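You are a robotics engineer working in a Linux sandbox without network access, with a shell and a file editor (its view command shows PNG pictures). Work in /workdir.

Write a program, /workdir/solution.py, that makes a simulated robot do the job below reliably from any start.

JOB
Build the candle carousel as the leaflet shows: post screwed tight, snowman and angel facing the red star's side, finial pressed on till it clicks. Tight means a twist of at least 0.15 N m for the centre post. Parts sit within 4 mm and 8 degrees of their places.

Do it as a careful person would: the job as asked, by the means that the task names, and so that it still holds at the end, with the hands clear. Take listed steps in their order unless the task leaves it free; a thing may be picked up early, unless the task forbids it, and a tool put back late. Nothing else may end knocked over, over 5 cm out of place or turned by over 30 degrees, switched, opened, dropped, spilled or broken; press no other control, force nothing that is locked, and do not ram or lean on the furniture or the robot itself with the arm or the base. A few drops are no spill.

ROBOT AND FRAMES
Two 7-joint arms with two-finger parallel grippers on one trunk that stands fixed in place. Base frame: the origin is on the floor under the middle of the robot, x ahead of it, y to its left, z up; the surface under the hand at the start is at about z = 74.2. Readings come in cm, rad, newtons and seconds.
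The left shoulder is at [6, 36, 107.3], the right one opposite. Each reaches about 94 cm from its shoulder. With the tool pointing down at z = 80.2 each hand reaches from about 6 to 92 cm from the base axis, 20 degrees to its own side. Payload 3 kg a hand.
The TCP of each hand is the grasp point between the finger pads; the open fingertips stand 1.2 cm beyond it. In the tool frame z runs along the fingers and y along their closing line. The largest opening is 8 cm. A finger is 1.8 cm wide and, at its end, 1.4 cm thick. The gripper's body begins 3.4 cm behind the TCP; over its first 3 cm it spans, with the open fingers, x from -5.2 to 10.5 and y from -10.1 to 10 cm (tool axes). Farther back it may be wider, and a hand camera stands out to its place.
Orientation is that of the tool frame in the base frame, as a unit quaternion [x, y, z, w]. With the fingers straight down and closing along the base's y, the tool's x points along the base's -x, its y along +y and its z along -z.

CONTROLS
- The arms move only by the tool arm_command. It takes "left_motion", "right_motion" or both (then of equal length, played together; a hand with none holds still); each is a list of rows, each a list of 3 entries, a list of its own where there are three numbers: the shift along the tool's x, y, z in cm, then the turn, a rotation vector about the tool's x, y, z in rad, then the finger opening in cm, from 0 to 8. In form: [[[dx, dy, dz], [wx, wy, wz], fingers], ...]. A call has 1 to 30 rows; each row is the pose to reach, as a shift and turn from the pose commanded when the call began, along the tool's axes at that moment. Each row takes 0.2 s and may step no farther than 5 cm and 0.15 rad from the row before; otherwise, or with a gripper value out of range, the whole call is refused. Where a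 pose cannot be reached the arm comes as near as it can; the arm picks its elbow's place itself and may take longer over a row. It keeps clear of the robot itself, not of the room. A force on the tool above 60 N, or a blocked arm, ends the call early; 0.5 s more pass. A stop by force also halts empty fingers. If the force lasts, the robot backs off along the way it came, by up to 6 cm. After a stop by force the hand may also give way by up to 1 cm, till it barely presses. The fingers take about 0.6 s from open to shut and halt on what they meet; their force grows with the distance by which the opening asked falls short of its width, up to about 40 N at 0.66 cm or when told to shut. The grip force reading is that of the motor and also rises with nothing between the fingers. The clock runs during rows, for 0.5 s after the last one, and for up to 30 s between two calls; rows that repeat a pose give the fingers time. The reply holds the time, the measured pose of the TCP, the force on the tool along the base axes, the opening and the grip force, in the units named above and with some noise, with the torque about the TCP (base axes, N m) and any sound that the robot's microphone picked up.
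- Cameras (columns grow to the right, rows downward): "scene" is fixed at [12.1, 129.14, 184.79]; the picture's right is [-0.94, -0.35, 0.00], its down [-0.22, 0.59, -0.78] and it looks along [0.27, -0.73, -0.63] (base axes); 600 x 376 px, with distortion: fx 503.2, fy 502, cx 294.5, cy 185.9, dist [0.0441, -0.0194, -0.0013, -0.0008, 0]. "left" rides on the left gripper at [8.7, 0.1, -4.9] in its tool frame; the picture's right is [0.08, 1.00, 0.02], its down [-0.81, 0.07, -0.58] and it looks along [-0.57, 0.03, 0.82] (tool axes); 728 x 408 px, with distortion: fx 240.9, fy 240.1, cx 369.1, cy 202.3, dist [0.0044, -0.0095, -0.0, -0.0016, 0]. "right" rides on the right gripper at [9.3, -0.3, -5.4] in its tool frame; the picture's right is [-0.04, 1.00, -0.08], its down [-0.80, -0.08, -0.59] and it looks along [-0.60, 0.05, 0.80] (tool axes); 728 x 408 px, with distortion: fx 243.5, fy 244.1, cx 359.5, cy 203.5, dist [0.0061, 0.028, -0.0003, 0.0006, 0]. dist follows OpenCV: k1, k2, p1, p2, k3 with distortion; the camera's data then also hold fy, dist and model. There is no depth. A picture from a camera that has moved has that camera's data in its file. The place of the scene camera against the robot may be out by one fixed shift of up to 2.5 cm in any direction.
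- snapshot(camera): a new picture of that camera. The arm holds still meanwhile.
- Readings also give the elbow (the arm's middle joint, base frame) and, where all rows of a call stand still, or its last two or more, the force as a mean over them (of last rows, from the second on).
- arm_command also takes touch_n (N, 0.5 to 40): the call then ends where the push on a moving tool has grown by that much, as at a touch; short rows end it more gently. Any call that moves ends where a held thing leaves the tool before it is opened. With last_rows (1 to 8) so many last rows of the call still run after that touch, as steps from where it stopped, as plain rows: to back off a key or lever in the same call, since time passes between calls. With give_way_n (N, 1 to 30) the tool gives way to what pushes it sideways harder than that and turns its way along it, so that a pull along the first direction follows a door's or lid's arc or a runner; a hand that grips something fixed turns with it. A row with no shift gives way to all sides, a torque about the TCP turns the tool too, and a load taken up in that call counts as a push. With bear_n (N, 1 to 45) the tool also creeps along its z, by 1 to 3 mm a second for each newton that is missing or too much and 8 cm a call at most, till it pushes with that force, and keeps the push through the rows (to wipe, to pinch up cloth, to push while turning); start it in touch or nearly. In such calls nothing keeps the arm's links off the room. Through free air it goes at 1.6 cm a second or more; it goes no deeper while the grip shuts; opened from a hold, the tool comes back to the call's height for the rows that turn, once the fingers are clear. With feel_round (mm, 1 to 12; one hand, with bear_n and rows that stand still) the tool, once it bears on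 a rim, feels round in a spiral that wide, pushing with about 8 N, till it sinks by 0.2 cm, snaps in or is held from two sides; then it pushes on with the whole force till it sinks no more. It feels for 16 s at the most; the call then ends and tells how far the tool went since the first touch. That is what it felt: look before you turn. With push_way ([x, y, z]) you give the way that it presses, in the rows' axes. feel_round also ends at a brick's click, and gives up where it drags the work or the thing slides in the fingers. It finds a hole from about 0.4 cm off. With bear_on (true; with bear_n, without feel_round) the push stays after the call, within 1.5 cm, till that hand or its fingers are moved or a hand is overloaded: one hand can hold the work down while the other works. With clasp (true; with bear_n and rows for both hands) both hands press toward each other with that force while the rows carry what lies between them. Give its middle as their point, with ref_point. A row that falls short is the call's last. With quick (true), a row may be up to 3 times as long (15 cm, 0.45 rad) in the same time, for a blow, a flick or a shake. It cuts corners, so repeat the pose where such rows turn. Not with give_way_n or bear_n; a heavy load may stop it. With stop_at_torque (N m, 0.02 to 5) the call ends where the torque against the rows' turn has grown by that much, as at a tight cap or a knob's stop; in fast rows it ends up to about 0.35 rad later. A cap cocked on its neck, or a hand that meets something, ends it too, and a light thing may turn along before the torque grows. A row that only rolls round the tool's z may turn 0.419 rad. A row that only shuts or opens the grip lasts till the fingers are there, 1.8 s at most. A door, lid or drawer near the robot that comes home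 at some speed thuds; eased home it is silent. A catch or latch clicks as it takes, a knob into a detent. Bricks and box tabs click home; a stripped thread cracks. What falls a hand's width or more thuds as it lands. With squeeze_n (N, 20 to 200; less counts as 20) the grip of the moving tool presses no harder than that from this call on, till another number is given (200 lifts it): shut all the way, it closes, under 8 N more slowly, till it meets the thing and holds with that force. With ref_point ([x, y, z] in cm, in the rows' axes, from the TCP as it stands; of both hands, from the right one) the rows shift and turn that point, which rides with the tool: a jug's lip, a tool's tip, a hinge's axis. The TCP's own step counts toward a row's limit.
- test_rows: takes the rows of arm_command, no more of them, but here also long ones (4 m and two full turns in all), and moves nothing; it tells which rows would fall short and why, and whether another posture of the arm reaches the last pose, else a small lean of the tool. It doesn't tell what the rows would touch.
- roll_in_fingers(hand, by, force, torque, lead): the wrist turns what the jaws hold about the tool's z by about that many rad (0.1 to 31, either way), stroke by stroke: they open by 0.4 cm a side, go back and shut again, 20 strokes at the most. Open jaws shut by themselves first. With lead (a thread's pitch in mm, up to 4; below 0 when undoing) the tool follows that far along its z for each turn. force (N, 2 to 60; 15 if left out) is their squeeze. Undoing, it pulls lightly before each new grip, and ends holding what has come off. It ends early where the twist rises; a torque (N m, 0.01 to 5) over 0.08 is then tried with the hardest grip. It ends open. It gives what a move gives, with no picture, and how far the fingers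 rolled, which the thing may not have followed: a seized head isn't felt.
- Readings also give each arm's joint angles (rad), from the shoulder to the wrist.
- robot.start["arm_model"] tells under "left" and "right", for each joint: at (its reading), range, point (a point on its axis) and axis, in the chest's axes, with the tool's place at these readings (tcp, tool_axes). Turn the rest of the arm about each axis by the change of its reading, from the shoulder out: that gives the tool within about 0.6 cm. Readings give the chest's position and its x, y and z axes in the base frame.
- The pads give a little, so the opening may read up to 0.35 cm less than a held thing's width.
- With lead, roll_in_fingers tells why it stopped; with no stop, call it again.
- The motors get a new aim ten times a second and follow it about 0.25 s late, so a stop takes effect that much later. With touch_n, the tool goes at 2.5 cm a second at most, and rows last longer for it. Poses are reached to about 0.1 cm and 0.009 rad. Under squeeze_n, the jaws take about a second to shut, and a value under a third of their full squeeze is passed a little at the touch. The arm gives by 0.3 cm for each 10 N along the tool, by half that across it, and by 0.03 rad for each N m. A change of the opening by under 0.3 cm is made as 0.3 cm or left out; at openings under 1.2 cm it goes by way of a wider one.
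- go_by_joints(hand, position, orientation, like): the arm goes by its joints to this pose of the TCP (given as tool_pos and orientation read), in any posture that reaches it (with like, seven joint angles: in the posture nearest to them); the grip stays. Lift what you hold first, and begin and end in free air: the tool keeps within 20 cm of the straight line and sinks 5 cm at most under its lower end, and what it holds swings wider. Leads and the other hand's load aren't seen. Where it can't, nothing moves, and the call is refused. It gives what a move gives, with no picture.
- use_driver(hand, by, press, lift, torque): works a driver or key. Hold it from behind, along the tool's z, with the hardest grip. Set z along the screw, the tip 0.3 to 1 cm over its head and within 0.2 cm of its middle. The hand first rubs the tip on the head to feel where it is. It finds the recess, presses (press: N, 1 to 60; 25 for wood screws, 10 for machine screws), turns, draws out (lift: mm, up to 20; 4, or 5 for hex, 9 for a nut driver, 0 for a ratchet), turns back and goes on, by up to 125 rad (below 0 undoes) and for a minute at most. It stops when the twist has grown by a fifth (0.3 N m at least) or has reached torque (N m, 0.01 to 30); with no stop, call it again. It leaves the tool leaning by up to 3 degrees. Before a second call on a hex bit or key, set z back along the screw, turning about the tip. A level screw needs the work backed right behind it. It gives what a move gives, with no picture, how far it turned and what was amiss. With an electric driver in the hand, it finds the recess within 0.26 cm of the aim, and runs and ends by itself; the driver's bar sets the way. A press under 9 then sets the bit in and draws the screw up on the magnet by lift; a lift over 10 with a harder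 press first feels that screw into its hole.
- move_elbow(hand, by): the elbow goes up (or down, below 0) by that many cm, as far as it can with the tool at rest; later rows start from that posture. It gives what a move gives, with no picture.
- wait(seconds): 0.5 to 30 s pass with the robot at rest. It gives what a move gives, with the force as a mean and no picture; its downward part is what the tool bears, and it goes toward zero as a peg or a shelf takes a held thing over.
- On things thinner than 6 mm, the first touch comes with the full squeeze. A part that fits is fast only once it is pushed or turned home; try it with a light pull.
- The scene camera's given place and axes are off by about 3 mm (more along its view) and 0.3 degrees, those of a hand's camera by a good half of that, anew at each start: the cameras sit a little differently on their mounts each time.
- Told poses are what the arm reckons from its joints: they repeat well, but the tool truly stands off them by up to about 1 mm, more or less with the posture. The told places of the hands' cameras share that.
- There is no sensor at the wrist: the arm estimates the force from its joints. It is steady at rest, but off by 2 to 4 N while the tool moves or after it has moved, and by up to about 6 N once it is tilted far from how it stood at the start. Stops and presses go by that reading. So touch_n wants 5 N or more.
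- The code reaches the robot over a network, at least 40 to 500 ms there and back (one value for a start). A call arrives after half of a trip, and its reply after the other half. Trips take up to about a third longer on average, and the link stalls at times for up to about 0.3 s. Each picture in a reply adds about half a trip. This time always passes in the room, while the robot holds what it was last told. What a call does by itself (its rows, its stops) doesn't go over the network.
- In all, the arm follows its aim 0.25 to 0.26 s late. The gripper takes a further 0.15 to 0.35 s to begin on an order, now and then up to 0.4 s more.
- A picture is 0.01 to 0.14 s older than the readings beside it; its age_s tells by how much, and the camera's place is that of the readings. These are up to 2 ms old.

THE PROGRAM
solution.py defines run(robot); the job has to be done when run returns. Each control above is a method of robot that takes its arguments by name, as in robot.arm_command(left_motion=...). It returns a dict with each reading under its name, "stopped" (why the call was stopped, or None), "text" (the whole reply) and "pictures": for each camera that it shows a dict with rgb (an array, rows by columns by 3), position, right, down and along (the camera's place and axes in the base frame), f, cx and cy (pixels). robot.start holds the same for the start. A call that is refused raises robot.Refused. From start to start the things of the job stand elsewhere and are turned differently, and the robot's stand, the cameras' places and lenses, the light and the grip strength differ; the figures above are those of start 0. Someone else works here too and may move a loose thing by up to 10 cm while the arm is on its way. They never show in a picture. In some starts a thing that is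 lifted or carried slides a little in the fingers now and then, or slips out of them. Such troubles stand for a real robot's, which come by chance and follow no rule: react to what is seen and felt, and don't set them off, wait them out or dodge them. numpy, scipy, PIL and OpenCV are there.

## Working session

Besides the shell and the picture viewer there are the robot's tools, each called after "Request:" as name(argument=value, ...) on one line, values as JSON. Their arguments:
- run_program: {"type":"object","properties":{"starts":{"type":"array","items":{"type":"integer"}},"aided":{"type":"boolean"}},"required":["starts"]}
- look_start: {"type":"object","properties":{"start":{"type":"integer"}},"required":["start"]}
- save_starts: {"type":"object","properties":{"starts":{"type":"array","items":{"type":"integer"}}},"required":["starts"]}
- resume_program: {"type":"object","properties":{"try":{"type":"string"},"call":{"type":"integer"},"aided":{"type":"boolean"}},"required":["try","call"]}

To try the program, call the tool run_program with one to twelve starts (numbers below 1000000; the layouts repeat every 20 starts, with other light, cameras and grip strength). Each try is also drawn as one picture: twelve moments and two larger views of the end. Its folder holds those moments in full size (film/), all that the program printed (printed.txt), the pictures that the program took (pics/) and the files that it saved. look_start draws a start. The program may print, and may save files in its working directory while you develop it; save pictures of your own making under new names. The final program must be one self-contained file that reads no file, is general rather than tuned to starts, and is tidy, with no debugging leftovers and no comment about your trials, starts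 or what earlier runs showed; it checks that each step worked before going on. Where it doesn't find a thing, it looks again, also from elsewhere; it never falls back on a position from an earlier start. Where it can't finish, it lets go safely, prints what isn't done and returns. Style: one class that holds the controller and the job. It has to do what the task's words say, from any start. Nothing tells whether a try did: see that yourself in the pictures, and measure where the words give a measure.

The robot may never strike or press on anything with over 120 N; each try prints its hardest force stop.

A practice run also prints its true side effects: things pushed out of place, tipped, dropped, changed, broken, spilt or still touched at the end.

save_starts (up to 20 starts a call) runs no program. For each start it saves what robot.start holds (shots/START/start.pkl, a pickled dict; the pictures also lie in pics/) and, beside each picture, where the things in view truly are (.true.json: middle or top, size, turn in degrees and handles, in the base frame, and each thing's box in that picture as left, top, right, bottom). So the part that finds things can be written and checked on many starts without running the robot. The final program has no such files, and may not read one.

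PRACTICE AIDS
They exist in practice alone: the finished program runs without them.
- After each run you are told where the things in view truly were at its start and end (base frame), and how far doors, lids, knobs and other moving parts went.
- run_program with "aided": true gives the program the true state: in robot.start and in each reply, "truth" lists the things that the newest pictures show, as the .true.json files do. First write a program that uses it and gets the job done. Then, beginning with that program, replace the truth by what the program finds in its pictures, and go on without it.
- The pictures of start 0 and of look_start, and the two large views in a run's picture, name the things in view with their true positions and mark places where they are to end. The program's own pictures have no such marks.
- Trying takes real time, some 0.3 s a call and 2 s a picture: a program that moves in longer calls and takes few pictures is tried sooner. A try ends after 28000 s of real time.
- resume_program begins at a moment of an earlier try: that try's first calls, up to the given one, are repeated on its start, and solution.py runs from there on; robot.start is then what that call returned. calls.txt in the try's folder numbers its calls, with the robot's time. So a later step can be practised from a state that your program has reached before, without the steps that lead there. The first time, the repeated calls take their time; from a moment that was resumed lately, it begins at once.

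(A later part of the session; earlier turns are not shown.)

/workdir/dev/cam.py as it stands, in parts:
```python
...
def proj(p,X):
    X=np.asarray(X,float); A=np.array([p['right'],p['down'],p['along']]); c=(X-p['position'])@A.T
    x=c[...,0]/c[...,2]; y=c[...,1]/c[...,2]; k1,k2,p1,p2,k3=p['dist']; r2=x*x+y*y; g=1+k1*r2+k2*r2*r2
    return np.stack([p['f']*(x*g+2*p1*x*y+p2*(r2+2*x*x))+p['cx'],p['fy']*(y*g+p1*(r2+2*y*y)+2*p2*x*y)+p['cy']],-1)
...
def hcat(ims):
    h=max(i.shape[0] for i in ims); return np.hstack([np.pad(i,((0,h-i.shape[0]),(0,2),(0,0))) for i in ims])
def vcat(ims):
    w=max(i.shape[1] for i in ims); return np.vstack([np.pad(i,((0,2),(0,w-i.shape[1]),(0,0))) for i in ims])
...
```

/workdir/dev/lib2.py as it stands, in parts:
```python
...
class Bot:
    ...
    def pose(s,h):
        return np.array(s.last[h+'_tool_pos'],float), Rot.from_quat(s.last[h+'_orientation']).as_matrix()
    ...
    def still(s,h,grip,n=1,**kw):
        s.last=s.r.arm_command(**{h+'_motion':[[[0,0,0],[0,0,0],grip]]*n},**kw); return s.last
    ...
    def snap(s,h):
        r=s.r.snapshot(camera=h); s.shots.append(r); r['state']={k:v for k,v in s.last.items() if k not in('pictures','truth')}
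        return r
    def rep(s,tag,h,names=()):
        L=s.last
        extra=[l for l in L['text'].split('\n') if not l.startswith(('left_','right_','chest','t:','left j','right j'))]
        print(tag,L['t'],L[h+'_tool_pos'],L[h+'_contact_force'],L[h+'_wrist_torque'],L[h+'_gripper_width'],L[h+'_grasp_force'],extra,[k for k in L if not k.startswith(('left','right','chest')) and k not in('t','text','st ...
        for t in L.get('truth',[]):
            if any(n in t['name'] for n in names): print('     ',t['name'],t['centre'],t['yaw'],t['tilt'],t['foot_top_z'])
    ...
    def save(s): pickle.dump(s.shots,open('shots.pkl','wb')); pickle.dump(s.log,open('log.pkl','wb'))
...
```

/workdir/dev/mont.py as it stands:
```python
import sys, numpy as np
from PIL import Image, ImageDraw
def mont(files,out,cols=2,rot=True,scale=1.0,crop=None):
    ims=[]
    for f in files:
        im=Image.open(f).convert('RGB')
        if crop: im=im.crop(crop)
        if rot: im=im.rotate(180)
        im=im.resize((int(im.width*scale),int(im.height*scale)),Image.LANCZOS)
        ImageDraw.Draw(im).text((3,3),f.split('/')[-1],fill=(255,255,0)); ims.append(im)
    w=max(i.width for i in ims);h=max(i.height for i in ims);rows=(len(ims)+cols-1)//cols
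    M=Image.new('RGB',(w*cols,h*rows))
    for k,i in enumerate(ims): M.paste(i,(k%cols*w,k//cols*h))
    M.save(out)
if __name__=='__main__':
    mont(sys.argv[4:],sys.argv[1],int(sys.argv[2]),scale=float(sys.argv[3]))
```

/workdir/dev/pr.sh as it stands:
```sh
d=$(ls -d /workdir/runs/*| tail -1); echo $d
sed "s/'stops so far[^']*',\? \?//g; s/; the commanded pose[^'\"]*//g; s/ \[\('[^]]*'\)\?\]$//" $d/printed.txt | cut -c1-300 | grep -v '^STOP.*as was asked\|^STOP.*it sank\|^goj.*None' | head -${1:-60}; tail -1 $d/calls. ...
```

```bash
cd /workdir && sh dev/pr.sh;  python dev/mont.py /tmp/a.png 3 0.7 $(ls runs/015_start15/pics/[4-9]*.png )
```

```text
/workdir/runs/015_start15
grip 1010.7 [55.65, 37.39, 76.41] [2.1, 1.1, 0.7] [-0.01, 0.16, 0.15] 2.05 39.7 []
      brass finial [55.6, 37.3, 75.8] -40.0 82 [74.2, 77.4]
lift 1014.6 [55.5, 37.43, 104.28] [0.4, 0.3, -0.9] [-0.19, 0.03, 0.02] 2.05 39.9 []
      brass finial [55.5, 37.4, 103.6] -44.0 81 [102.0, 105.3]
[ 0.23  0.49 -1.84] [[-0.34 -0.91  0.25]
 [-0.72  0.42  0.55]
 [-0.6  -0.   -0.8 ]]
turn 1017.9 [55.67, 37.33, 104.41] [4.0, 0.3, -0.8] [-0.32, 0.04, 0.04] 2.05 40.5 []
      brass finial [55.9, 37.9, 104.4] -93.0 3 [102.5, 106.2]
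over 1024.2 [45.19, 8.02, 99.13] [4.5, 0.2, -0.5] [-0.34, 0.22, 0.14] 2.05 39.6 []
      centre post [45.4, 8.7, 86.5] 112.0 0 [76.7, 96.3]
      brass finial [45.4, 8.6, 99.1] -93.0 3 [97.2, 100.9]
SHORT [ 50.06   2.88 104.41] [ 50.85   1.5  105.32]
[-0.13  1.05  0.21]
touch 1030.9 [45.06, 9.06, 98.35] [-4.2, 25.0, -15.5] [-1.11, 0.19, 0.38] 2.05 40.2 ['left hand out of reach, approached as far as the arm can: row 3 (row 3: the arm would meet the other arm; short by 0.3 cm and 0.0 rad)', ]
      centre post [45.4, 8.7, 86.5] 112.0 0 [76.7, 96.3]
      brass finial [45.3, 9.7, 98.3] -91.0 2 [96.5, 100.1]
10 [-0.13  1.05  0.21]
press 1032.2 [45.06, 9.06, 98.35] [-4.2, 25.0, -15.6] [-1.12, 0.19, 0.38] 2.05 40.1 ["left hand out of reach, approached as far as the arm can: row 1 (row 1: the arm would meet the robot's body; short by 0.0 cm and 0.0 rad)", ]
      centre post [45.4, 8.7, 86.5] 112.0 0 [76.7, 96.3]
      brass finial [45.3, 9.7, 98.3] -91.0 2 [96.5, 100.1]
20 [-0.13  1.05  0.21]
press 1033.5 [45.06, 9.06, 98.35] [-4.1, 25.0, -15.6] [-1.12, 0.2, 0.38] 2.05 40.0 ["left hand out of reach, approached as far as the arm can: row 1 (row 1: the arm would meet the robot's body; short by 0.0 cm and 0.0 rad)", ]
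      centre post [45.4, 8.7, 86.5] 112.0 0 [76.7, 96.3]
      brass finial [45.3, 9.7, 98.3] -91.0 2 [96.5, 100.1]
30 [-0.12  1.06  0.22]
press 1034.8 [45.07, 9.07, 98.36] [-4.2, 24.9, -15.5] [-1.11, 0.21, 0.39] 2.05 40.0 ["left hand out of reach, approached as far as the arm can: row 1 (row 1: the arm would meet the robot's body; short by 0.0 cm and 0.0 rad)", ]
      centre post [45.4, 8.7, 86.5] 112.0 0 [76.7, 96.3]
      brass finial [45.3, 9.7, 98.3] -91.0 2 [96.5, 100.1]
42 [-0.12  1.06  0.22]
press 1036.2 [45.07, 9.07, 98.36] [-4.1, 25.0, -15.6] [-1.14, 0.21, 0.38] 2.05 40.1 ["left hand out of reach, approached as far as the arm can: row 1 (row 1: the arm would meet the robot's body; short by 0.0 cm and 0.0 rad)", ]
      centre post [45.4, 8.7, 86.5] 112.0 0 [76.7, 96.3]
      brass finial [45.3, 9.7, 98.3] -91.0 2 [96.5, 100.1]
483 1036.7 s snapshot
```

View /tmp/a.png

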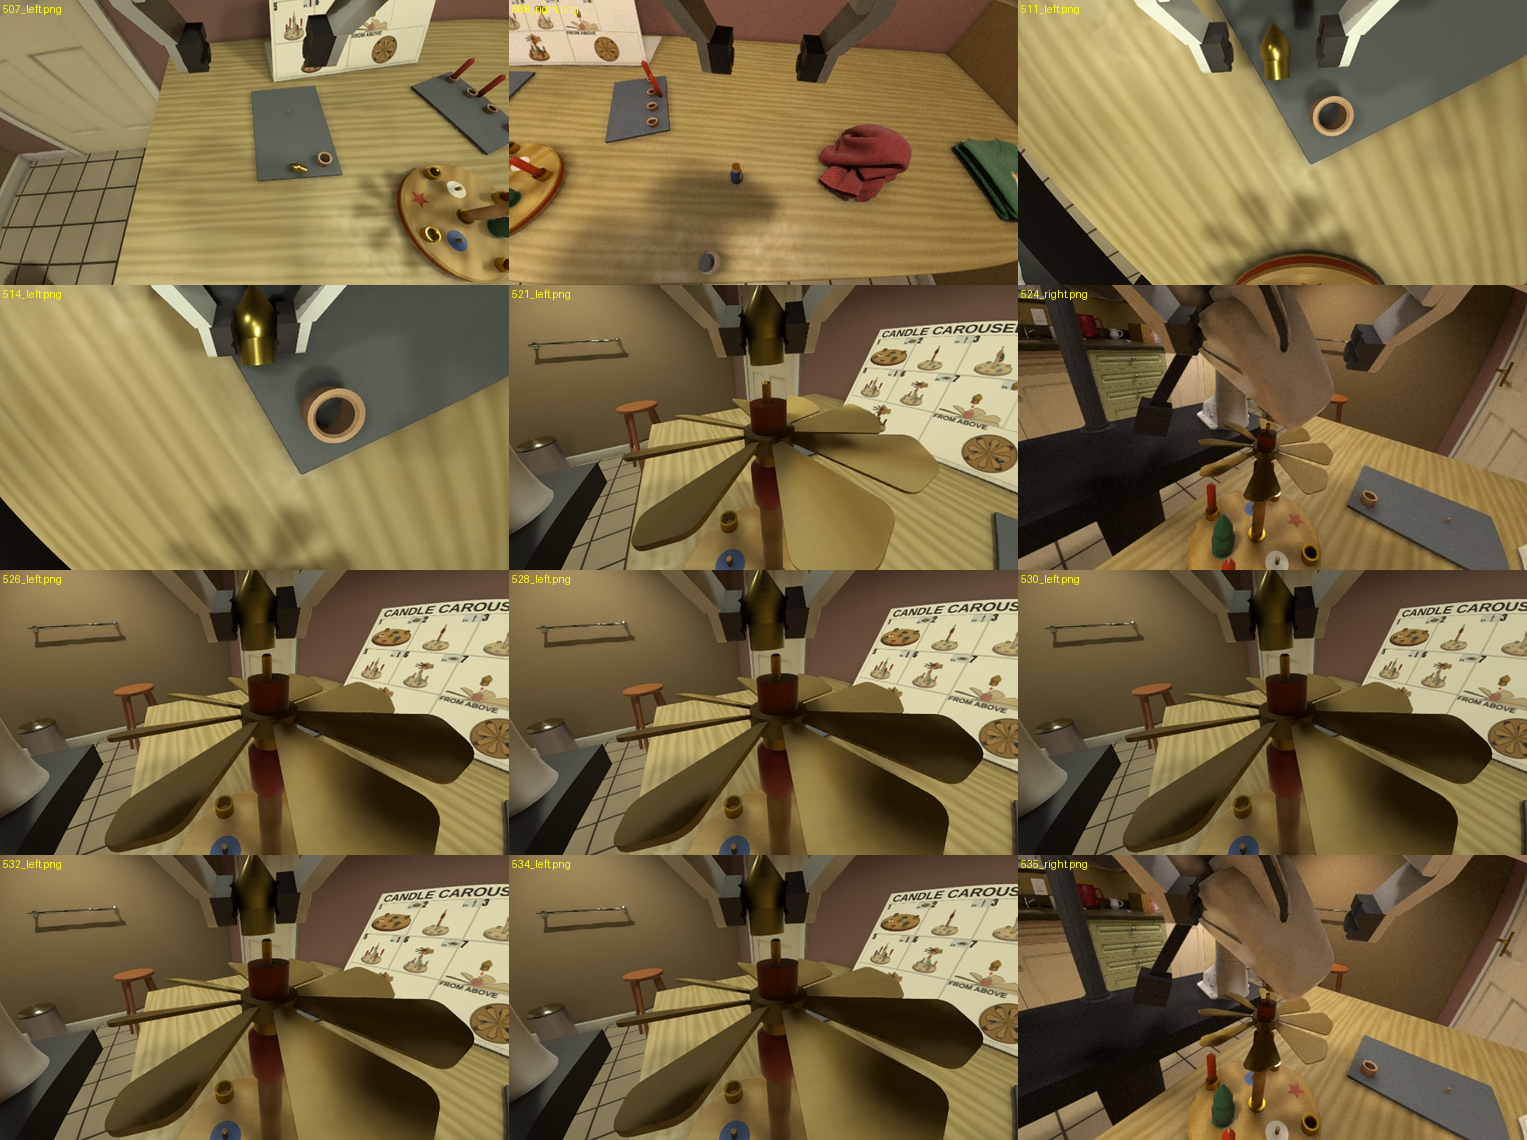

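```bash
cd /workdir && tail -22 runs/015_start15/calls.txt | head -10; cat >> dev/lib2.py <<'E'
def lin(b,h,p,R,grip,step=2,**kw):
    p0,R0=b.pose(h); w=Rot.from_matrix(R0.T@R).as_rotvec(); d=R0.T@(np.array(p)-p0)
    n=int(min(30,max(1,np.ceil(np.linalg.norm(d)/step),np.ceil(np.linalg.norm(w)/.12))))
    b.last=b.r.arm_command(**{h+'_motion':[[(d*k/n).tolist(),(w*k/n).tolist(),grip] for k in range(1,n+1)]},**kw)
    if b.last['stopped']: print('stopped:',b.last['stopped'][:100])
E
cat dev/lib2.py > solution.py && cat >> solution.py <<'E'
def run(robot):
    b=Bot(robot); zt=73.8; s=1.035; h='left'
    P,R2=b.pose(h); t=P+[0,0.08,-1]
    lin(b,h,t+[0,0,.5],R2,0)
    lin(b,h,t+[0,0,-1.6],R2,0,step=.15,touch_n=5); print(b.pose(h)[0]-t); b.rep('touch',h,['fini','post']); b.snap(h)
    for f in (10,20,30,42):
        b.still(h,0,n=6,bear_n=f,push_way=(R2.T@[0,0,-1]).tolist()); print(f,b.pose(h)[0]-t); b.rep('press',h,['fini','post']); b.snap(h)
        if 'click' in b.last['text']: break
    print(b.last['text'], list(b.last))
    b.save()
E
```

```text
462 1010.7 s arm_command
463 1011.0 s snapshot
464 1014.6 s arm_command
465 1017.9 s arm_command
466 1021.8 s arm_command
467 1023.1 s arm_command
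468 1024.2 s arm_command
469 1024.4 s snapshot
470 1027.9 s go_by_joints
471 1029.2 s arm_command
```

Request:
resume_program(try="runs/015_start15", call=468, aided=true)

```text
start 15: the program ran to its end; ended at 1039 s after 13 calls; force stops 0; side effects: cc finial is still touched; picture: runs/016_start15/film.png
truly, at the start (base frame, cm): carousel base middle [70.6, 15.1, 75.8], turned -95.0 degrees; fan wheel middle [69.3, 42.0, 76.2], turned 132.0 degrees; wooden tree middle [75.3, -1.3, 78.3], turned -33.0 degrees; wooden snowman middle [60.1, -7.1, 78.1], turned 92.0 degrees; wooden angel middle [69.6, -3.8, 77.9], turned 145.0 degrees; thin candle middle [64.6, -14.0, 78.3], turned 16.0 degrees; thin candle middle [69.9, -9.3, 78.3], turned 96.0 degrees; thin candle middle [74.9, -12.1, 78.3], turned 149.0 degrees; thin candle middle [80.7, -7.7, 78.3], turned 94.0 degrees; centre post middle [57.4, 31.5, 84.5], turned 57.0 degrees; brass finial middle [55.2, 37.5, 75.8], turned -110.0 degrees; candle board middle [71.3, -7.5, 74.9], turned -69.0 degrees; fan board middle [67.1, 37.8, 75.3], turned -87.0 degrees
truly, at the end (base frame, cm): carousel base middle [45.4, 8.7, 75.8], turned 154.0 degrees; fan wheel middle [45.5, 8.6, 93.6], turned 128.0 degrees; wooden tree middle [43.2, 3.9, 79.9], turned -36.0 degrees; wooden snowman middle [36.2, -34.4, 77.2], turned 119.0 degrees; wooden angel middle [52.0, -36.9, 77.0], turned 178.0 degrees; thin candle middle [48.2, 0.7, 79.9], turned 66.0 degrees; thin candle middle [37.4, 5.9, 79.9], turned 98.0 degrees; thin candle middle [74.9, -12.1, 78.3], turned 149.0 degrees; thin candle middle [80.7, -7.7, 78.3], turned 94.0 degrees; centre post middle [45.4, 8.7, 86.5], turned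 112.0 degrees; brass finial middle [45.4, 8.7, 96.9], turned -92.0 degrees; candle board middle [71.3, -7.5, 74.9], turned -69.0 degrees; fan board middle [67.1, 37.8, 75.3], turned -87.0 degrees
-0.16, 0.08, 0.19] 2.05 40.2 ['stops so far: 1, the hardest at 114 N'] ['stops so far']
      centre post [45.4, 8.7, 86.5] 112.0 0 [76.7, 96.3]
      brass finial [45.4, 8.7, 97.0] -92.0 2 [95.2, 98.8]
20 [ 0.01  0.03 -1.18]
press 1033.6 [45.17, 8.11, 97.0] [1.6, 3.5, 18.9] [-0.14, 0.18, 0.17] 2.05 40.0 ['heard: snap', 'stops so far: 1, the hardest at 114 N'] ['heard', 'stops so far']
      centre post [45.4, 8.7, 86.5] 112.0 0 [76.7, 96.3]
      brass finial [45.4, 8.7, 96.9] -92.0 2 [95.1, 98.7]
30 [ 0.02  0.02 -1.18]
press 1035.9 [45.18, 8.1, 97.0] [-0.2, 6.2, 31.9] [-0.14, 0.2, 0.16] 2.05 40.0 ['stops so far: 1, the hardest at 114 N'] ['stops so far']
      centre post [45.4, 8.7, 86.5] 112.0 0 [76.7, 96.3]
      brass finial [45.4, 8.7, 96.9] -92.0 2 [95.1, 98.7]
42 [ 0.09 -0.03 -1.21]
press 1038.2 [45.25, 8.05, 96.97] [0.9, 9.2, 40.6] [-0.07, 0.05, 0.13] 2.01 40.1 ['stops so far: 1, the hardest at 114 N'] ['stops so far']
      centre post [45.4, 8.7, 86.5] 112.0 0 [76.7, 96.3]
      brass finial [45.4, 8.7, 96.9] -92.0 0 [95.2, 98.7]
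t: 1038.2
left_tool_pos: [45.25, 8.05, 96.97]
left_orientation: [-0.509, 0.797, 0.173, 0.274]
left_contact_force: [0.9, 9.2, 40.6]
left_mean force: [0.05, 8.11, 40.03]
left_wrist_torque: [-0.07, 0.05, 0.13]
left_gripper_width: 2.01
left_grasp_force: 40.1
left_joint angles: [-0.904, -0.714, 1.653, 2.297, 0.091, 0.981, 1.777]
left_elbow: [-0.58, 14.3, 130.79]
right_tool_pos: [44.9, -39.96, 108.07]
right_orientation: [-0.001, 1.0, 0.0, 0.0]
right_contact_force: [-1.4, 3.2, 0.1]
right_mean force: [-1.41, 3.27, 0.08]
right_wrist_torque: [-0.46, -0.09, 0.22]
right_gripper_width: 3.53
right_grasp_force: 0.0
right_joint angles: [-0.098, -0.487, -0.005, 2.536, -0.002, 1.093, -0.103]
right_elbow: [-1.5, -35.28, 139.08]
left joints allow a turn about the tool's z of: [5.934, -0.873]
chest position: [-0.05, 0.03, 107.31]
chest axes: [[1.0, 0.0, 0.0007], [0.0, 1.0, -0.0002], [-0.0007, 0.0002, 1.0]]
stops so far: 1, the hardest at 114 N ['stopped', 'text', 't', 'left_tool_pos', 'left_orientation', 'left_contact_force', 'left_mean force', 'left_wrist_torque', 'left_gripper_width', 'left_grasp_force', 'left_joint angles', 'left_elbow', 'right_tool_pos', 'right_orientation', 'right_contact_force', 'right_mean force', 'right_wrist_torque', 'right_gripper_width', 'right_grasp_force', 'right_joint angles', 'right_elbow', "left joints allow a turn about the tool's z of", 'chest position', 'chest axes', 'stops so far', 'truth', 'pictures']
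```

```bash
cd /workdir && sh dev/pr.sh 14;  python dev/mont.py /tmp/a.png 3 0.7 $(ls runs/016_start15/pics/[4-9]*left.png )
```

```text
/workdir/runs/016_start15
stopped: stopped in row 13 (left hand): the force on the tool changed by as much as was asked; the commanded 
[-0.01  0.   -1.02]
touch 1029.1 [45.15, 8.08, 97.16] [3.5, 0.0, 0.6] [-0.23, 0.09, 0.15] 2.05 40.0 ["stopped in row 13 (left hand): the force on the tool changed by as much as was asked's line, as far along as the tool got"]
      centre post [45.4, 8.7, 86.5] 112.0 0 [76.7, 96.3]
      brass finial [45.4, 8.7, 97.1] -92.0 2 [95.3, 98.9]
10 [ 0.01 -0.04 -1.07]
press 1031.3 [45.17, 8.04, 97.11] [2.7, 2.0, 9.8] [-0.16, 0.08, 0.19] 2.05 40.2 []
      centre post [45.4, 8.7, 86.5] 112.0 0 [76.7, 96.3]
      brass finial [45.4, 8.7, 97.0] -92.0 2 [95.2, 98.8]
20 [ 0.01  0.03 -1.18]
press 1033.6 [45.17, 8.11, 97.0] [1.6, 3.5, 18.9] [-0.14, 0.18, 0.17] 2.05 40.0 ['heard: snap', ] ['heard', ]
      centre post [45.4, 8.7, 86.5] 112.0 0 [76.7, 96.3]
      brass finial [45.4, 8.7, 96.9] -92.0 2 [95.1, 98.7]
30 [ 0.02  0.02 -1.18]
481 1038.4 s snapshot
```

View /tmp/a.png

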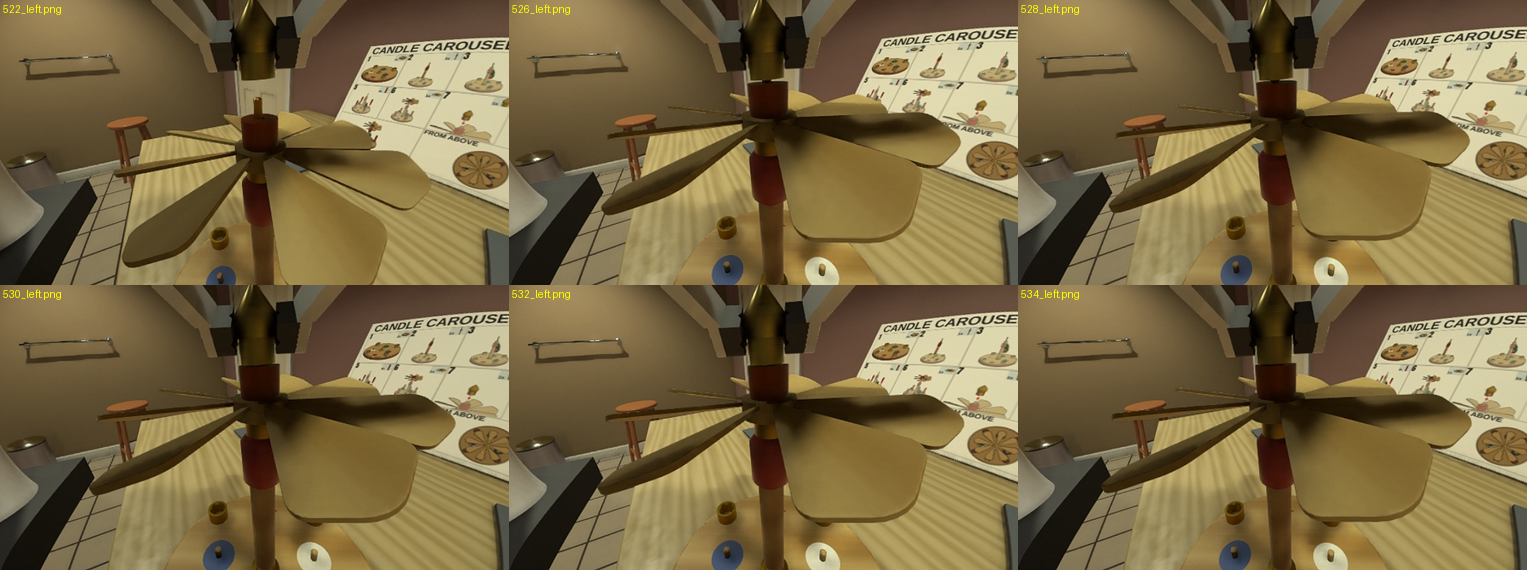

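```bash
cd /workdir && python - <<'E'
import sys; sys.path.insert(0,'dev')
from cam import *
S=pickle.load(open('runs/010_start15/shots.pkl','rb'))
P=lambda i:list(S[i]['pictures'].values())[0]
print({k:v for k,v in P(0).items() if k!='rgb'})
def crop(i,c,w=70,k=2.4):
    p=P(i); u=proj(p,c).astype(int); im=np.pad(p['rgb'],((200,200),(200,200),(0,0)))[u[1]+200-w:u[1]+200+w,u[0]+200-w*2//3:u[0]+200+w*2//3][::-1,::-1]
    return cv2.resize((255*(im/255.)**.7).astype(np.uint8),None,fx=k,fy=k,interpolation=cv2.INTER_CUBIC)
save('/tmp/a.png',vcat([hcat([crop(i,[47.9,-22.1,77.2]) for i in range(2,9)]),hcat([crop(i,[48,-22,77.]) for i in range(11,18)]),hcat([crop(20,[48.2,-22,77.4]),crop(21,[64.6,-14,78.3]),crop(23,[55.6,37.4,75.8],40,4.2),crop(24,[69.3,42,76.2],160,1.05),crop(25,[69.3,42,76.2],160,1.05)])]))
E
```

```text
{'position': array([51.34, -6.82, 85.94]), 'right': array([-0.058,  0.996, -0.067]), 'down': array([0.812, 0.086, 0.578]), 'along': array([ 0.581, -0.021, -0.813]), 'f': 258.5, 'cx': 373.1, 'cy': 211.4, 'fy': 258.0, 'dist': array([ 0.01 , -0.012,  0.   ,  0.002,  0.   ]), 'model': 'radial', 'age_s': 0.035}
```

View /tmp/a.png

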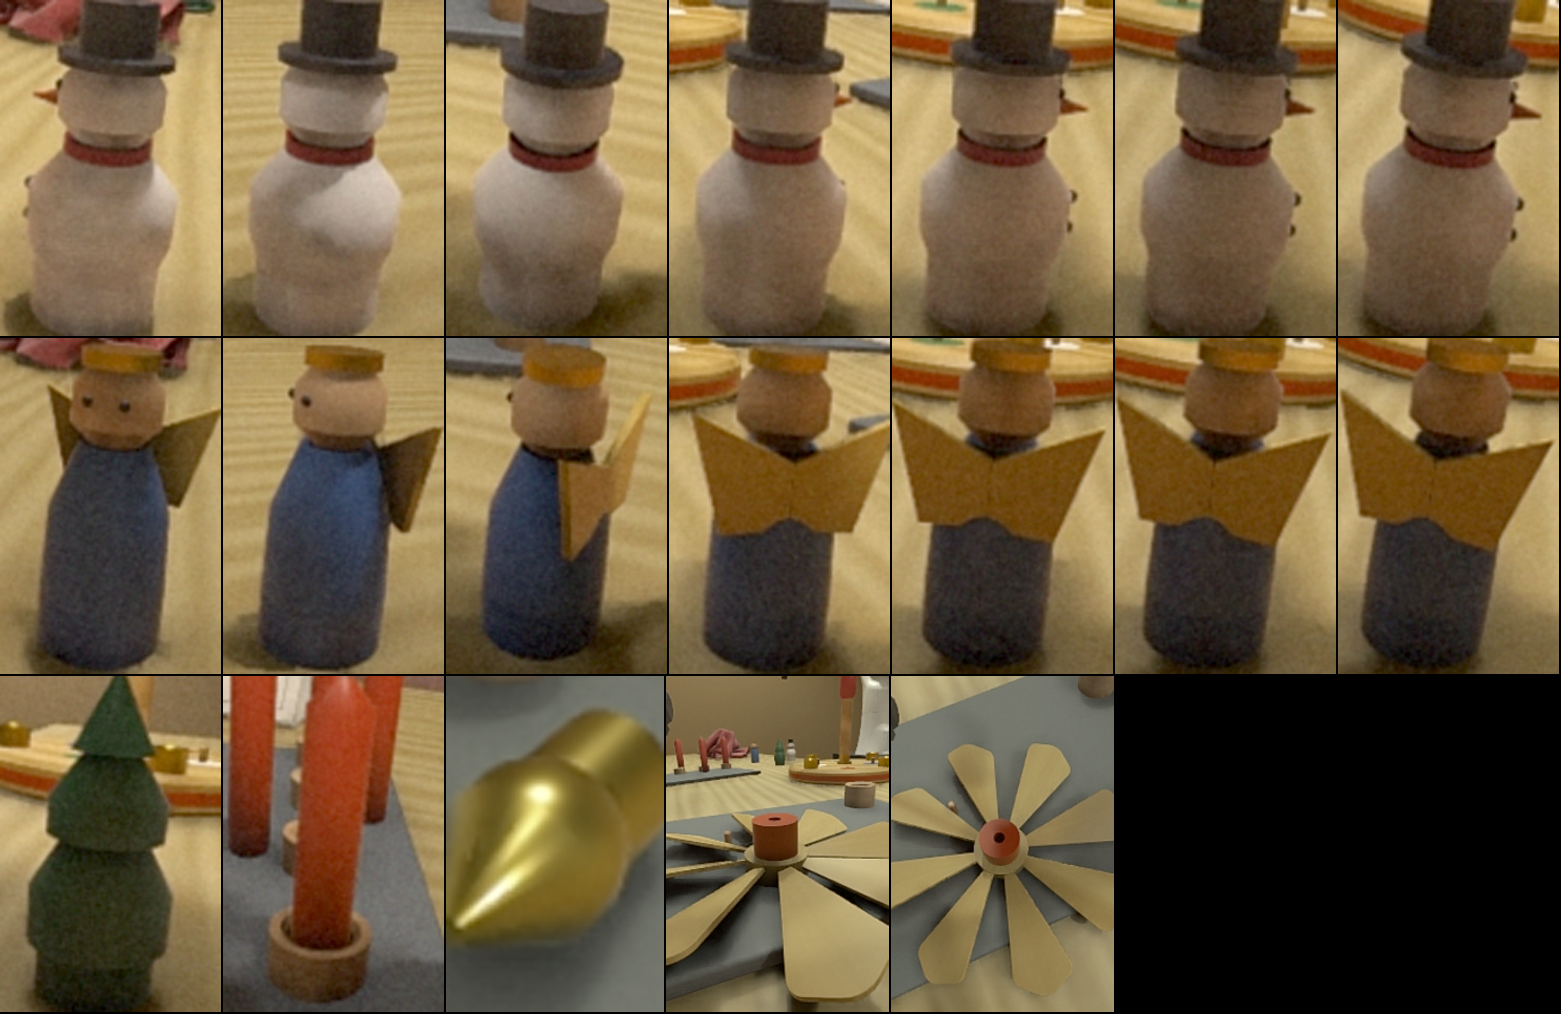

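```bash
mkdir -p /workdir/src && cd /workdir && cat > src/00_head.py <<'E'
"""Builds the candle carousel. Lengths are in cm; the parts' drawings are for a base 20 cm across."""
import itertools
from types import SimpleNamespace

import cv2
import numpy as np
from scipy import ndimage
from scipy.spatial.transform import Rotation

UP = np.array([0.0, 0.0, 1.0])
DOWN = np.diag([-1.0, 1.0, -1.0])
SIDE = {"left": 1, "right": -1}
E
cat > src/10_shapes.py <<'E'

# Turned bodies, foot first, piece by piece: colour and (height, radius) points.
PROFILES = {
    "base": [("wood", [(0, 10), (0.65, 10)]), ("red", [(0.65, 10.02), (1.65, 10.02)]),
             ("wood", [(1.65, 10), (2.1, 10), (2.3, 9.8)]), ("brass", [(2.3, 1.3), (2.75, 1.3)])],
    "post": [("wood", [(0, 0.9), (9.4, 0.9)]), ("red", [(9.4, 0.9), (9.9, 1.3), (13.1, 1.3), (13.6, 0.9)]),
             ("brass", [(13.6, 0.9), (14.9, 0.9)]), ("brass", [(14.9, 0.25), (19, 0.25)])],
    "tree": [("green", [(0, 1.35), (1.1, 1.35)]), ("green", [(1.1, 1.6), (2.4, 1.6), (3.4, 1.0)]),
             ("green", [(3.45, 1.27), (4.3, 1.27), (5.3, 0.6)]), ("green", [(5.35, 0.85), (7, 0.05)])],
    "angel": [("blue", [(0, 1.3), (1.5, 1.3), (2.7, 1.25), (3.8, 1.0), (4.5, 0.65)]),
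              ("wood", [(4.5, 0.6), (5.0, 0.9), (5.6, 0.9), (5.9, 0.7)]), ("gold", [(5.9, 0.75), (6.2, 0.75)])],
    "snowman": [("white", [(0, 1.3), (1, 1.3), (1.8, 1.55), (2.7, 1.55), (3.5, 0.9)]),
                ("red", [(3.5, 0.9), (3.85, 0.9)]), ("white", [(3.85, 0.8), (4.2, 1.05), (5.1, 1.05), (5.4, 0.8)]),
                ("black", [(5.4, 1.13), (5.6, 1.13)]), ("black", [(5.6, 0.73), (6.6, 0.73)])],
    "candle": [("red", [(0, 0.7), (6.4, 0.7), (7, 0.25)])],
    "fan": [("wood", [(0, 1.6), (0.9, 1.6)]), ("red", [(0.9, 1.05), (2.8, 1.05)])],
    "finial": [("brass", [(0, 0.8), (1.3, 0.8)]), ("brass", [(1.3, 0.85), (1.6, 1.03), (1.9, 1.03), (3.4, 0.05)])],
}
DECK = 2.3
PEGS = {"tree": (0, 5.2), "angel": (4.85, -1.05), "snowman": (-4.85, -1.05)}
PEG_TOP, STUD_TOP, CUP_TOP, BOSS_TOP = 3.5, 3.9, 3.8, 2.75
CUPS = [(5.75, 5.75), (-5.75, 5.75), (-5.75, -5.75), (5.75, -5.75)]
STAR = (0, -7.0)
WING = [(0, 4.1), (1.9, 4.9), (1.4, 2.6), (0.6, 2.6)]
WING_Y = 1.0
COLOURS = ["red", "green", "blue", "white", "black", "brass", "gold", "orange", "wood"]


def unit(v):
    return v / np.maximum(np.linalg.norm(v, axis=-1, keepdims=True), 1e-9)


def turn(vector):
    return Rotation.from_rotvec(vector).as_matrix()


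def spun(angle):
    return turn(np.multiply.outer(angle, UP))


def wrapped(angle):
    return (angle + np.pi) % (2 * np.pi) - np.pi


def heading(v):
    return np.arctan2(v[..., 1], v[..., 0])


def swing(a, b):
    """The shortest rotation that takes direction a to direction b."""
    normal = np.cross(a, b)
    return turn(unit(normal) * np.arctan2(np.linalg.norm(normal, axis=-1), np.sum(a * b, -1))[..., None])


def rays(count, shift=0.0):
    a = (np.arange(count) + shift) * 2 * np.pi / count
    return np.stack([np.cos(a), np.sin(a), 0 * a], 1)


def lathe(colour, profile, around=24, step=0.25):
    """Skin samples of a turned piece, as rows of place, normal and colour."""
    rows = []
    for (z0, r0), (z1, r1) in zip(profile, profile[1:]):
        length = np.hypot(z1 - z0, r1 - r0)
        count = max(1, round(length / step))
        for f in (np.arange(count) + 0.5) / count:
            out = rays(around, 0.618 * len(rows))
            place = out * (r0 + f * (r1 - r0)) + UP * (z0 + f * (z1 - z0))
            normal = (out * (z1 - z0) - UP * (r1 - r0)) / length
            rows.append(np.c_[place, normal, np.full(around, COLOURS.index(colour))])
    return np.vstack(rows)


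def patch(colour, places, normal):
    return np.array([[*place, *normal, COLOURS.index(colour)] for place in places], float)


def ring(z, r):
    """Samples of a round edge, as rows of place and tangent."""
    out = rays(int(8 + 10 * r))
    return np.c_[out * r + UP * z, np.cross(UP, out)]


def seam(corners, step=0.2):
    rows = []
    for a, b in zip(np.array(corners, float), np.array(corners, float)[1:]):
        count = max(2, round(np.linalg.norm(b - a) / step))
        rows += [np.r_[a + (b - a) * k / count, unit(b - a)] for k in range(1, count)]
    return np.array(rows)


def put(rows, place, rot=np.eye(3)):
    return np.c_[rows[:, :3] @ rot.T + place, rows[:, 3:6] @ rot.T, rows[:, 6:]]


def drawing(kind):
    """A part's model: the skin and edges of its turned body, and those of the marks that tell its facing."""
    pieces = PROFILES[kind]
    around, step = {"base": (48, 0.5), "post": (24, 0.5)}.get(kind, (24, 0.25))
    skin = [lathe(colour, points, around, step) for colour, points in pieces]
    edges = [ring(z, r) for z, r in sorted({p for _, points in pieces for p in (points[0], points[-1])}) if r > 0.2]
    marks, lines = [np.zeros((0, 7))], [np.zeros((0, 6))]
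    forward = turn([np.pi / 2, 0, 0])
    if kind == "base":
        for name, peg in PEGS.items():
            marks.append(patch(PROFILES[name][0][0], np.r_[rays(8) * 0.9, rays(12) * 1.25] + (*peg, DECK), UP))
            lines.append(put(ring(DECK, 1.6), (*peg, 0)))
        for cup in CUPS:
            lines += [put(ring(z, r), (*cup, 0)) for z, r in ((CUP_TOP, 1.17), (DECK, 1.17))]
            marks.append(put(lathe("wood", [(DECK, 1.17), (CUP_TOP, 1.17)], step=0.4), (*cup, 0)))
        star = rays(10, -2.5) * np.tile([1.6, 0.66], 5)[:, None]
        marks.append(patch("red", np.r_[star * 0.3, star * 0.6] + (*STAR, DECK), UP))
        lines.append(seam(np.r_[star, star[:1]] + (*STAR, DECK), 0.3))
    if kind == "angel":
        for sign, face in itertools.product((1, -1), (1, -1)):
            spots = [(0.3, 3.3), (0.4, 3.9), (0.8, 3.0), (0.8, 3.6), (0.9, 4.2), (1.2, 2.9), (1.3, 3.5), (1.4, 4.0), (1.6, 4.5)]
            marks.append(patch("gold", [(sign * x, WING_Y + 0.1 * face, z) for x, z in spots], (0, face, 0)))
            lines.append(seam([(sign * x, WING_Y, z) for x, z in WING], 0.2 + 0.02 * face))
    if kind == "snowman":
        marks.append(put(lathe("orange", [(1.05, 0.17), (1.55, 0.02)], 12, 0.08), UP * 4.6, forward))
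        for place in ((0, -1.56, 2.05), (0, -1.55, 2.75), (0.35, -1.0, 4.9), (-0.35, -1.0, 4.9)):
            marks += [patch("black", [place] * 3, unit(way + (0, -0.5, 0))) for way in rays(6)]
    z, r = np.array([p for _, points in pieces for p in points], float).T
    return SimpleNamespace(skin=np.vstack(skin), edges=np.vstack(edges), marks=np.vstack(marks),
                           lines=np.vstack(lines), z=z + 1e-6 * np.arange(len(z)), r=r, height=z[-1])


MODELS = {kind: drawing(kind) for kind in PROFILES}


def thing_at(kind, foot, rot, scale, faced=False):
    """A part in the room; faced says that its turn about its own axis is known."""
    return SimpleNamespace(kind=kind, foot=np.array(foot, float), rot=rot, scale=scale, faced=faced or kind == "base")


def on(thing, points):
    return np.asarray(points, float) * thing.scale @ thing.rot.T + thing.foot
E
cat > src/20_vision.py <<'E'


def project(view, points):
    c = (points - view.place).astype(np.float32) @ view.axes.T.astype(np.float32)
    depth = np.maximum(c[..., 2], 0.01)
    x, y = np.clip(c[..., 0] / depth, -3, 3), np.clip(c[..., 1] / depth, -3, 3)
    k1, k2, p1, p2, k3 = view.dist
    r2 = x * x + y * y
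    gain = 1 + r2 * (k1 + r2 * (k2 + r2 * k3))
    u = view.fx * (x * gain + 2 * p1 * x * y + p2 * (r2 + 2 * x * x)) + view.cx
    v = view.fy * (y * gain + p1 * (r2 + 2 * y * y) + 2 * p2 * x * y) + view.cy
    return np.stack([np.where(r2 < view.field, u, -99), v], -1).astype(np.float32)


def pick_up(image, pixels):
    """The image's values at these pixels, zero outside it."""
    flat = pixels.reshape(-1, 2)
    grid = np.pad(flat, ((0, 1024 - len(flat) % 1024), (0, 0))).reshape(-1, 1024, 2)
    values = cv2.remap(image, grid, None, cv2.INTER_LINEAR)
    return values.reshape(-1, *image.shape[2:])[:len(flat)].reshape(pixels.shape[:-1] + image.shape[2:])


def exposed(model, points, eye):
    """Which points of a model its own body doesn't hide from the eye."""
    way = points[:, None] + unit(eye - points)[:, None] * np.geomspace(0.15, 7, 16)[:, None]
    radius = np.interp(way[..., 2], model.z, model.r, left=0, right=0)
    return (np.hypot(way[..., 0], way[..., 1]) > radius - 0.05).all(1)


def unhidden(view, points, balls):
    """Which points lie in the picture, behind neither the fingers nor one of the balls."""
    seen = pick_up(view.open, project(view, points)) > 0.99
    if len(balls):
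        way, centres = points - view.place, balls[:, :3] - view.place
        along = unit(way) @ centres.T
        near = (centres ** 2).sum(1) - along ** 2 < balls[:, 3] ** 2
        seen &= ~(near & (along > 0) & (along < np.linalg.norm(way, axis=1)[:, None])).any(1)
    return seen


def outline(thing, view, balls):
    """The points at which a thing shows an edge in this view, and the direction across each edge."""
    model = MODELS[thing.kind]
    eye = (view.place - thing.foot) @ thing.rot / thing.scale
    skin = np.r_[model.skin, model.marks] if thing.faced else model.skin
    edges = np.r_[model.edges, model.lines] if thing.faced else model.edges
    rim = skin[np.abs((unit(eye - skin[:, :3]) * skin[:, 3:6]).sum(1)) < 0.13]
    points = np.r_[rim[:, :3], edges[:, :3]]
    across = np.r_[rim[:, 3:6], np.cross(edges[:, 3:6], unit(eye - edges[:, :3]))]
    keep = exposed(model, points, eye) & (np.linalg.norm(across, axis=1) > 0.4)
    keep &= unhidden(view, on(thing, points), balls)
    return on(thing, points[keep]), unit(across[keep]) @ thing.rot.T


def edge_offsets(view, points, across, reach):
    """How far across each point the picture shows its edge, how sure that is (0 to 1), and a pixel's size there."""
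    pixel = 0.1 / np.linalg.norm(project(view, points + 0.1 * across) - project(view, points), axis=1).clip(0.1, 20)
    width = np.maximum(reach, pixel)
    steps = np.linspace(-2.5, 2.5, 31)
    spots = points[:, None] + across[:, None] * (width[:, None] * steps)[..., None]
    half = (across * np.maximum(0.9 * pixel, 0.15 * width)[:, None])[:, None]
    ahead, behind = project(view, spots + half), project(view, spots - half)
    strength = np.linalg.norm(pick_up(view.shades, ahead) - pick_up(view.shades, behind), axis=2)
    strength *= pick_up(view.open, ahead) * pick_up(view.open, behind) > 0.99
    strength *= np.exp(-steps ** 2 / 8)
    peak = strength.max(1, keepdims=True) + 1e-6
    weight = (strength / peak) ** 6 + 1e-9
    offset = weight @ steps / weight.sum(1)
    sure = peak[:, 0] ** 2 / (peak[:, 0] ** 2 + 0.12 ** 2) * np.exp(-offset ** 2 / 2)
    return offset * width, sure, pixel


def fit(thing, views, balls, freedom, reaches=(0.3, 0.3, 0.2, 0.15, 0.1, 0.07, 0.05)):
    """Draws a thing's outline onto the edges in the views.

    Each row of freedom is a likely error of the first guess: shift, turn about its middle, and growth.
    """
    thing = SimpleNamespace(**vars(thing))
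    used = np.zeros(len(freedom))
    for reach in reaches:
        middle = on(thing, UP * MODELS[thing.kind].height / 2)
        matrix, pull = np.eye(len(freedom)), -used
        for view in views:
            points, across = outline(thing, view, balls)
            offset, sure, pixel = edge_offsets(view, points, across, reach)
            arm = points - middle
            slope = np.c_[across, np.cross(arm, across), (arm * across).sum(1)] @ freedom.T
            weighted = slope.T * sure / (pixel ** 2 + 0.07 ** 2)
            matrix, pull = matrix + weighted @ slope, pull + weighted @ offset * 1.2
        amounts = np.linalg.solve(matrix, pull)
        used += amounts
        step = amounts @ freedom
        thing.foot = middle + step[:3] + turn(step[3:6]) @ (thing.foot - middle) * (1 + step[6])
        thing.rot, thing.scale = turn(step[3:6]) @ thing.rot, thing.scale * (1 + step[6])
    return thing


def new_view(picture):
    k1, k2, _, _, k3 = dist = [float(k) for k in picture["dist"]]
    r2 = np.linspace(0, 7, 71)
    folded = r2[1 + r2 * (3 * k1 + r2 * (5 * k2 + r2 * 7 * k3)) < 0.4]
    logs = np.log(cv2.GaussianBlur(picture["rgb"].astype(np.float32), (0, 0), 0.7) + 12)
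    shades = logs @ np.float32([[0.33, 1, 0.5], [0.34, -1, 0.5], [0.33, 0, -1]])
    clear = np.zeros(logs.shape[:2], np.float32)
    clear[3:-3, 3:-3] = 1
    return SimpleNamespace(place=np.array(picture["position"], float),
                           axes=np.array([picture["right"], picture["down"], picture["along"]], float),
                           fx=float(picture["f"]), fy=float(picture["fy"]), cx=float(picture["cx"]),
                           cy=float(picture["cy"]), dist=dist, field=min(folded, default=7.0),
                           shades=shades, open=clear, rgb=picture["rgb"])
E
cat > dev/t.py <<'E'
import sys,pickle,glob,time
sys.path.insert(0,'/workdir/dev')
for f in sorted(glob.glob('/workdir/src/*.py')): exec(compile(open(f).read(),f,'exec'))
from cam import hcat,vcat,save
np.set_printoptions(precision=3, suppress=True, linewidth=200)
NOB=np.zeros((0,4))
def overlay(view,th,size=300,balls=NOB,pad=1.25):
    pts,ac=outline(th,view,balls)
    if len(pts)<3: return np.zeros((size,size,3),np.uint8)
    uv=project(view,pts); c=(uv.min(0)+uv.max(0))/2; w=max((uv.max(0)-uv.min(0)).max()*pad,10); k=size/w
    M=np.array([[-k,0,size/2+k*c[0]],[0,-k,size/2+k*c[1]]])
    im=cv2.warpAffine((255*(view.rgb/255.)**.7).astype(np.uint8),M,(size,size),flags=cv2.INTER_CUBIC)
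    for q in uv@M[:,:2].T+M[:,2]: cv2.circle(im,(int(round(q[0])),int(round(q[1]))),1,(0,255,255),-1)
    return im
def grid(ims,n): return vcat([hcat(ims[i:i+n]) for i in range(0,len(ims),n)])
E
cat > /tmp/a.py <<'E'
exec(open('/workdir/dev/t.py').read())
for st in (20,22,25,28,33,37):
    S=pickle.load(open(f'runs/011_start{st}/shots.pkl','rb'))
    V=[new_view(list(s['pictures'].values())[0]) for s in S]
    t=[t for s in S for t in s['truth'] if 'base' in t['name']][0]
    th=thing_at('base',[*t['centre'][:2],t['foot_top_z'][0]],spun(np.radians(t['yaw'])),t['size'][0]/20)
    t0=time.time()
    for vs in (V[:5],V[5:],V):
        f=fit(th,vs,NOB,np.diag([1,1,1,0,0,.1,.05]))
        print(st,f.foot-th.foot,np.degrees(heading(f.rot[:,0])).round(1),t['yaw'],round(f.scale,4),th.scale,round(time.time()-t0,2))
    if st==22: save('/tmp/a.png',grid([overlay(v,f,380) for v in V],5))
E
python /tmp/a.py
```

```text
20 [-0.121 -0.127  0.166] -100.0 -100.0 0.9481 0.96 0.12
20 [-0.063  0.037  0.226] -100.0 -100.0 0.9507 0.96 0.25
20 [-0.091 -0.044  0.104] -100.0 -100.0 0.9534 0.96 0.51
22 [ 0.119  0.055 -0.114] -103.1 -103.0 0.9446 0.9400000000000001 0.13
22 [ 0.032 -0.121 -0.309] -103.0 -103.0 0.9515 0.9400000000000001 0.26
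22 [ 0.079  0.034 -0.109] -103.0 -103.0 0.9444 0.9400000000000001 0.51
25 [ 0.138 -0.054  0.156] -93.1 -93.0 1.013 1.02 0.12
25 [-0.083 -0.01  -0.137] -93.1 -93.0 1.0128 1.02 0.24
25 [0.067 0.018 0.032] -93.2 -93.0 1.0118 1.02 0.48
28 [ 0.015  0.072 -0.21 ] 176.5 177.0 1.0016 1.0 0.13
28 [ 0.041 -0.191 -0.027] 177.3 177.0 1.0009 1.0 0.25
28 [ 0.004 -0.09   0.006] 176.8 177.0 0.9944 1.0 0.5
33 [ 0.095  0.044 -0.067] -64.9 -65.0 1.0646 1.075 0.12
33 [-0.11   0.081  0.079] -64.6 -65.0 1.058 1.075 0.25
33 [-0.002  0.009 -0.02 ] -64.7 -65.0 1.0626 1.075 0.51
37 [ 0.053  0.147 -0.242] -90.0 -90.0 0.9582 0.9550000000000001 0.13
37 [-0.047 -0.344 -0.346] -89.4 -90.0 0.9576 0.9550000000000001 0.25
37 [ 0.003 -0.022 -0.077] -89.8 -90.0 0.9504 0.9550000000000001 0.49
```

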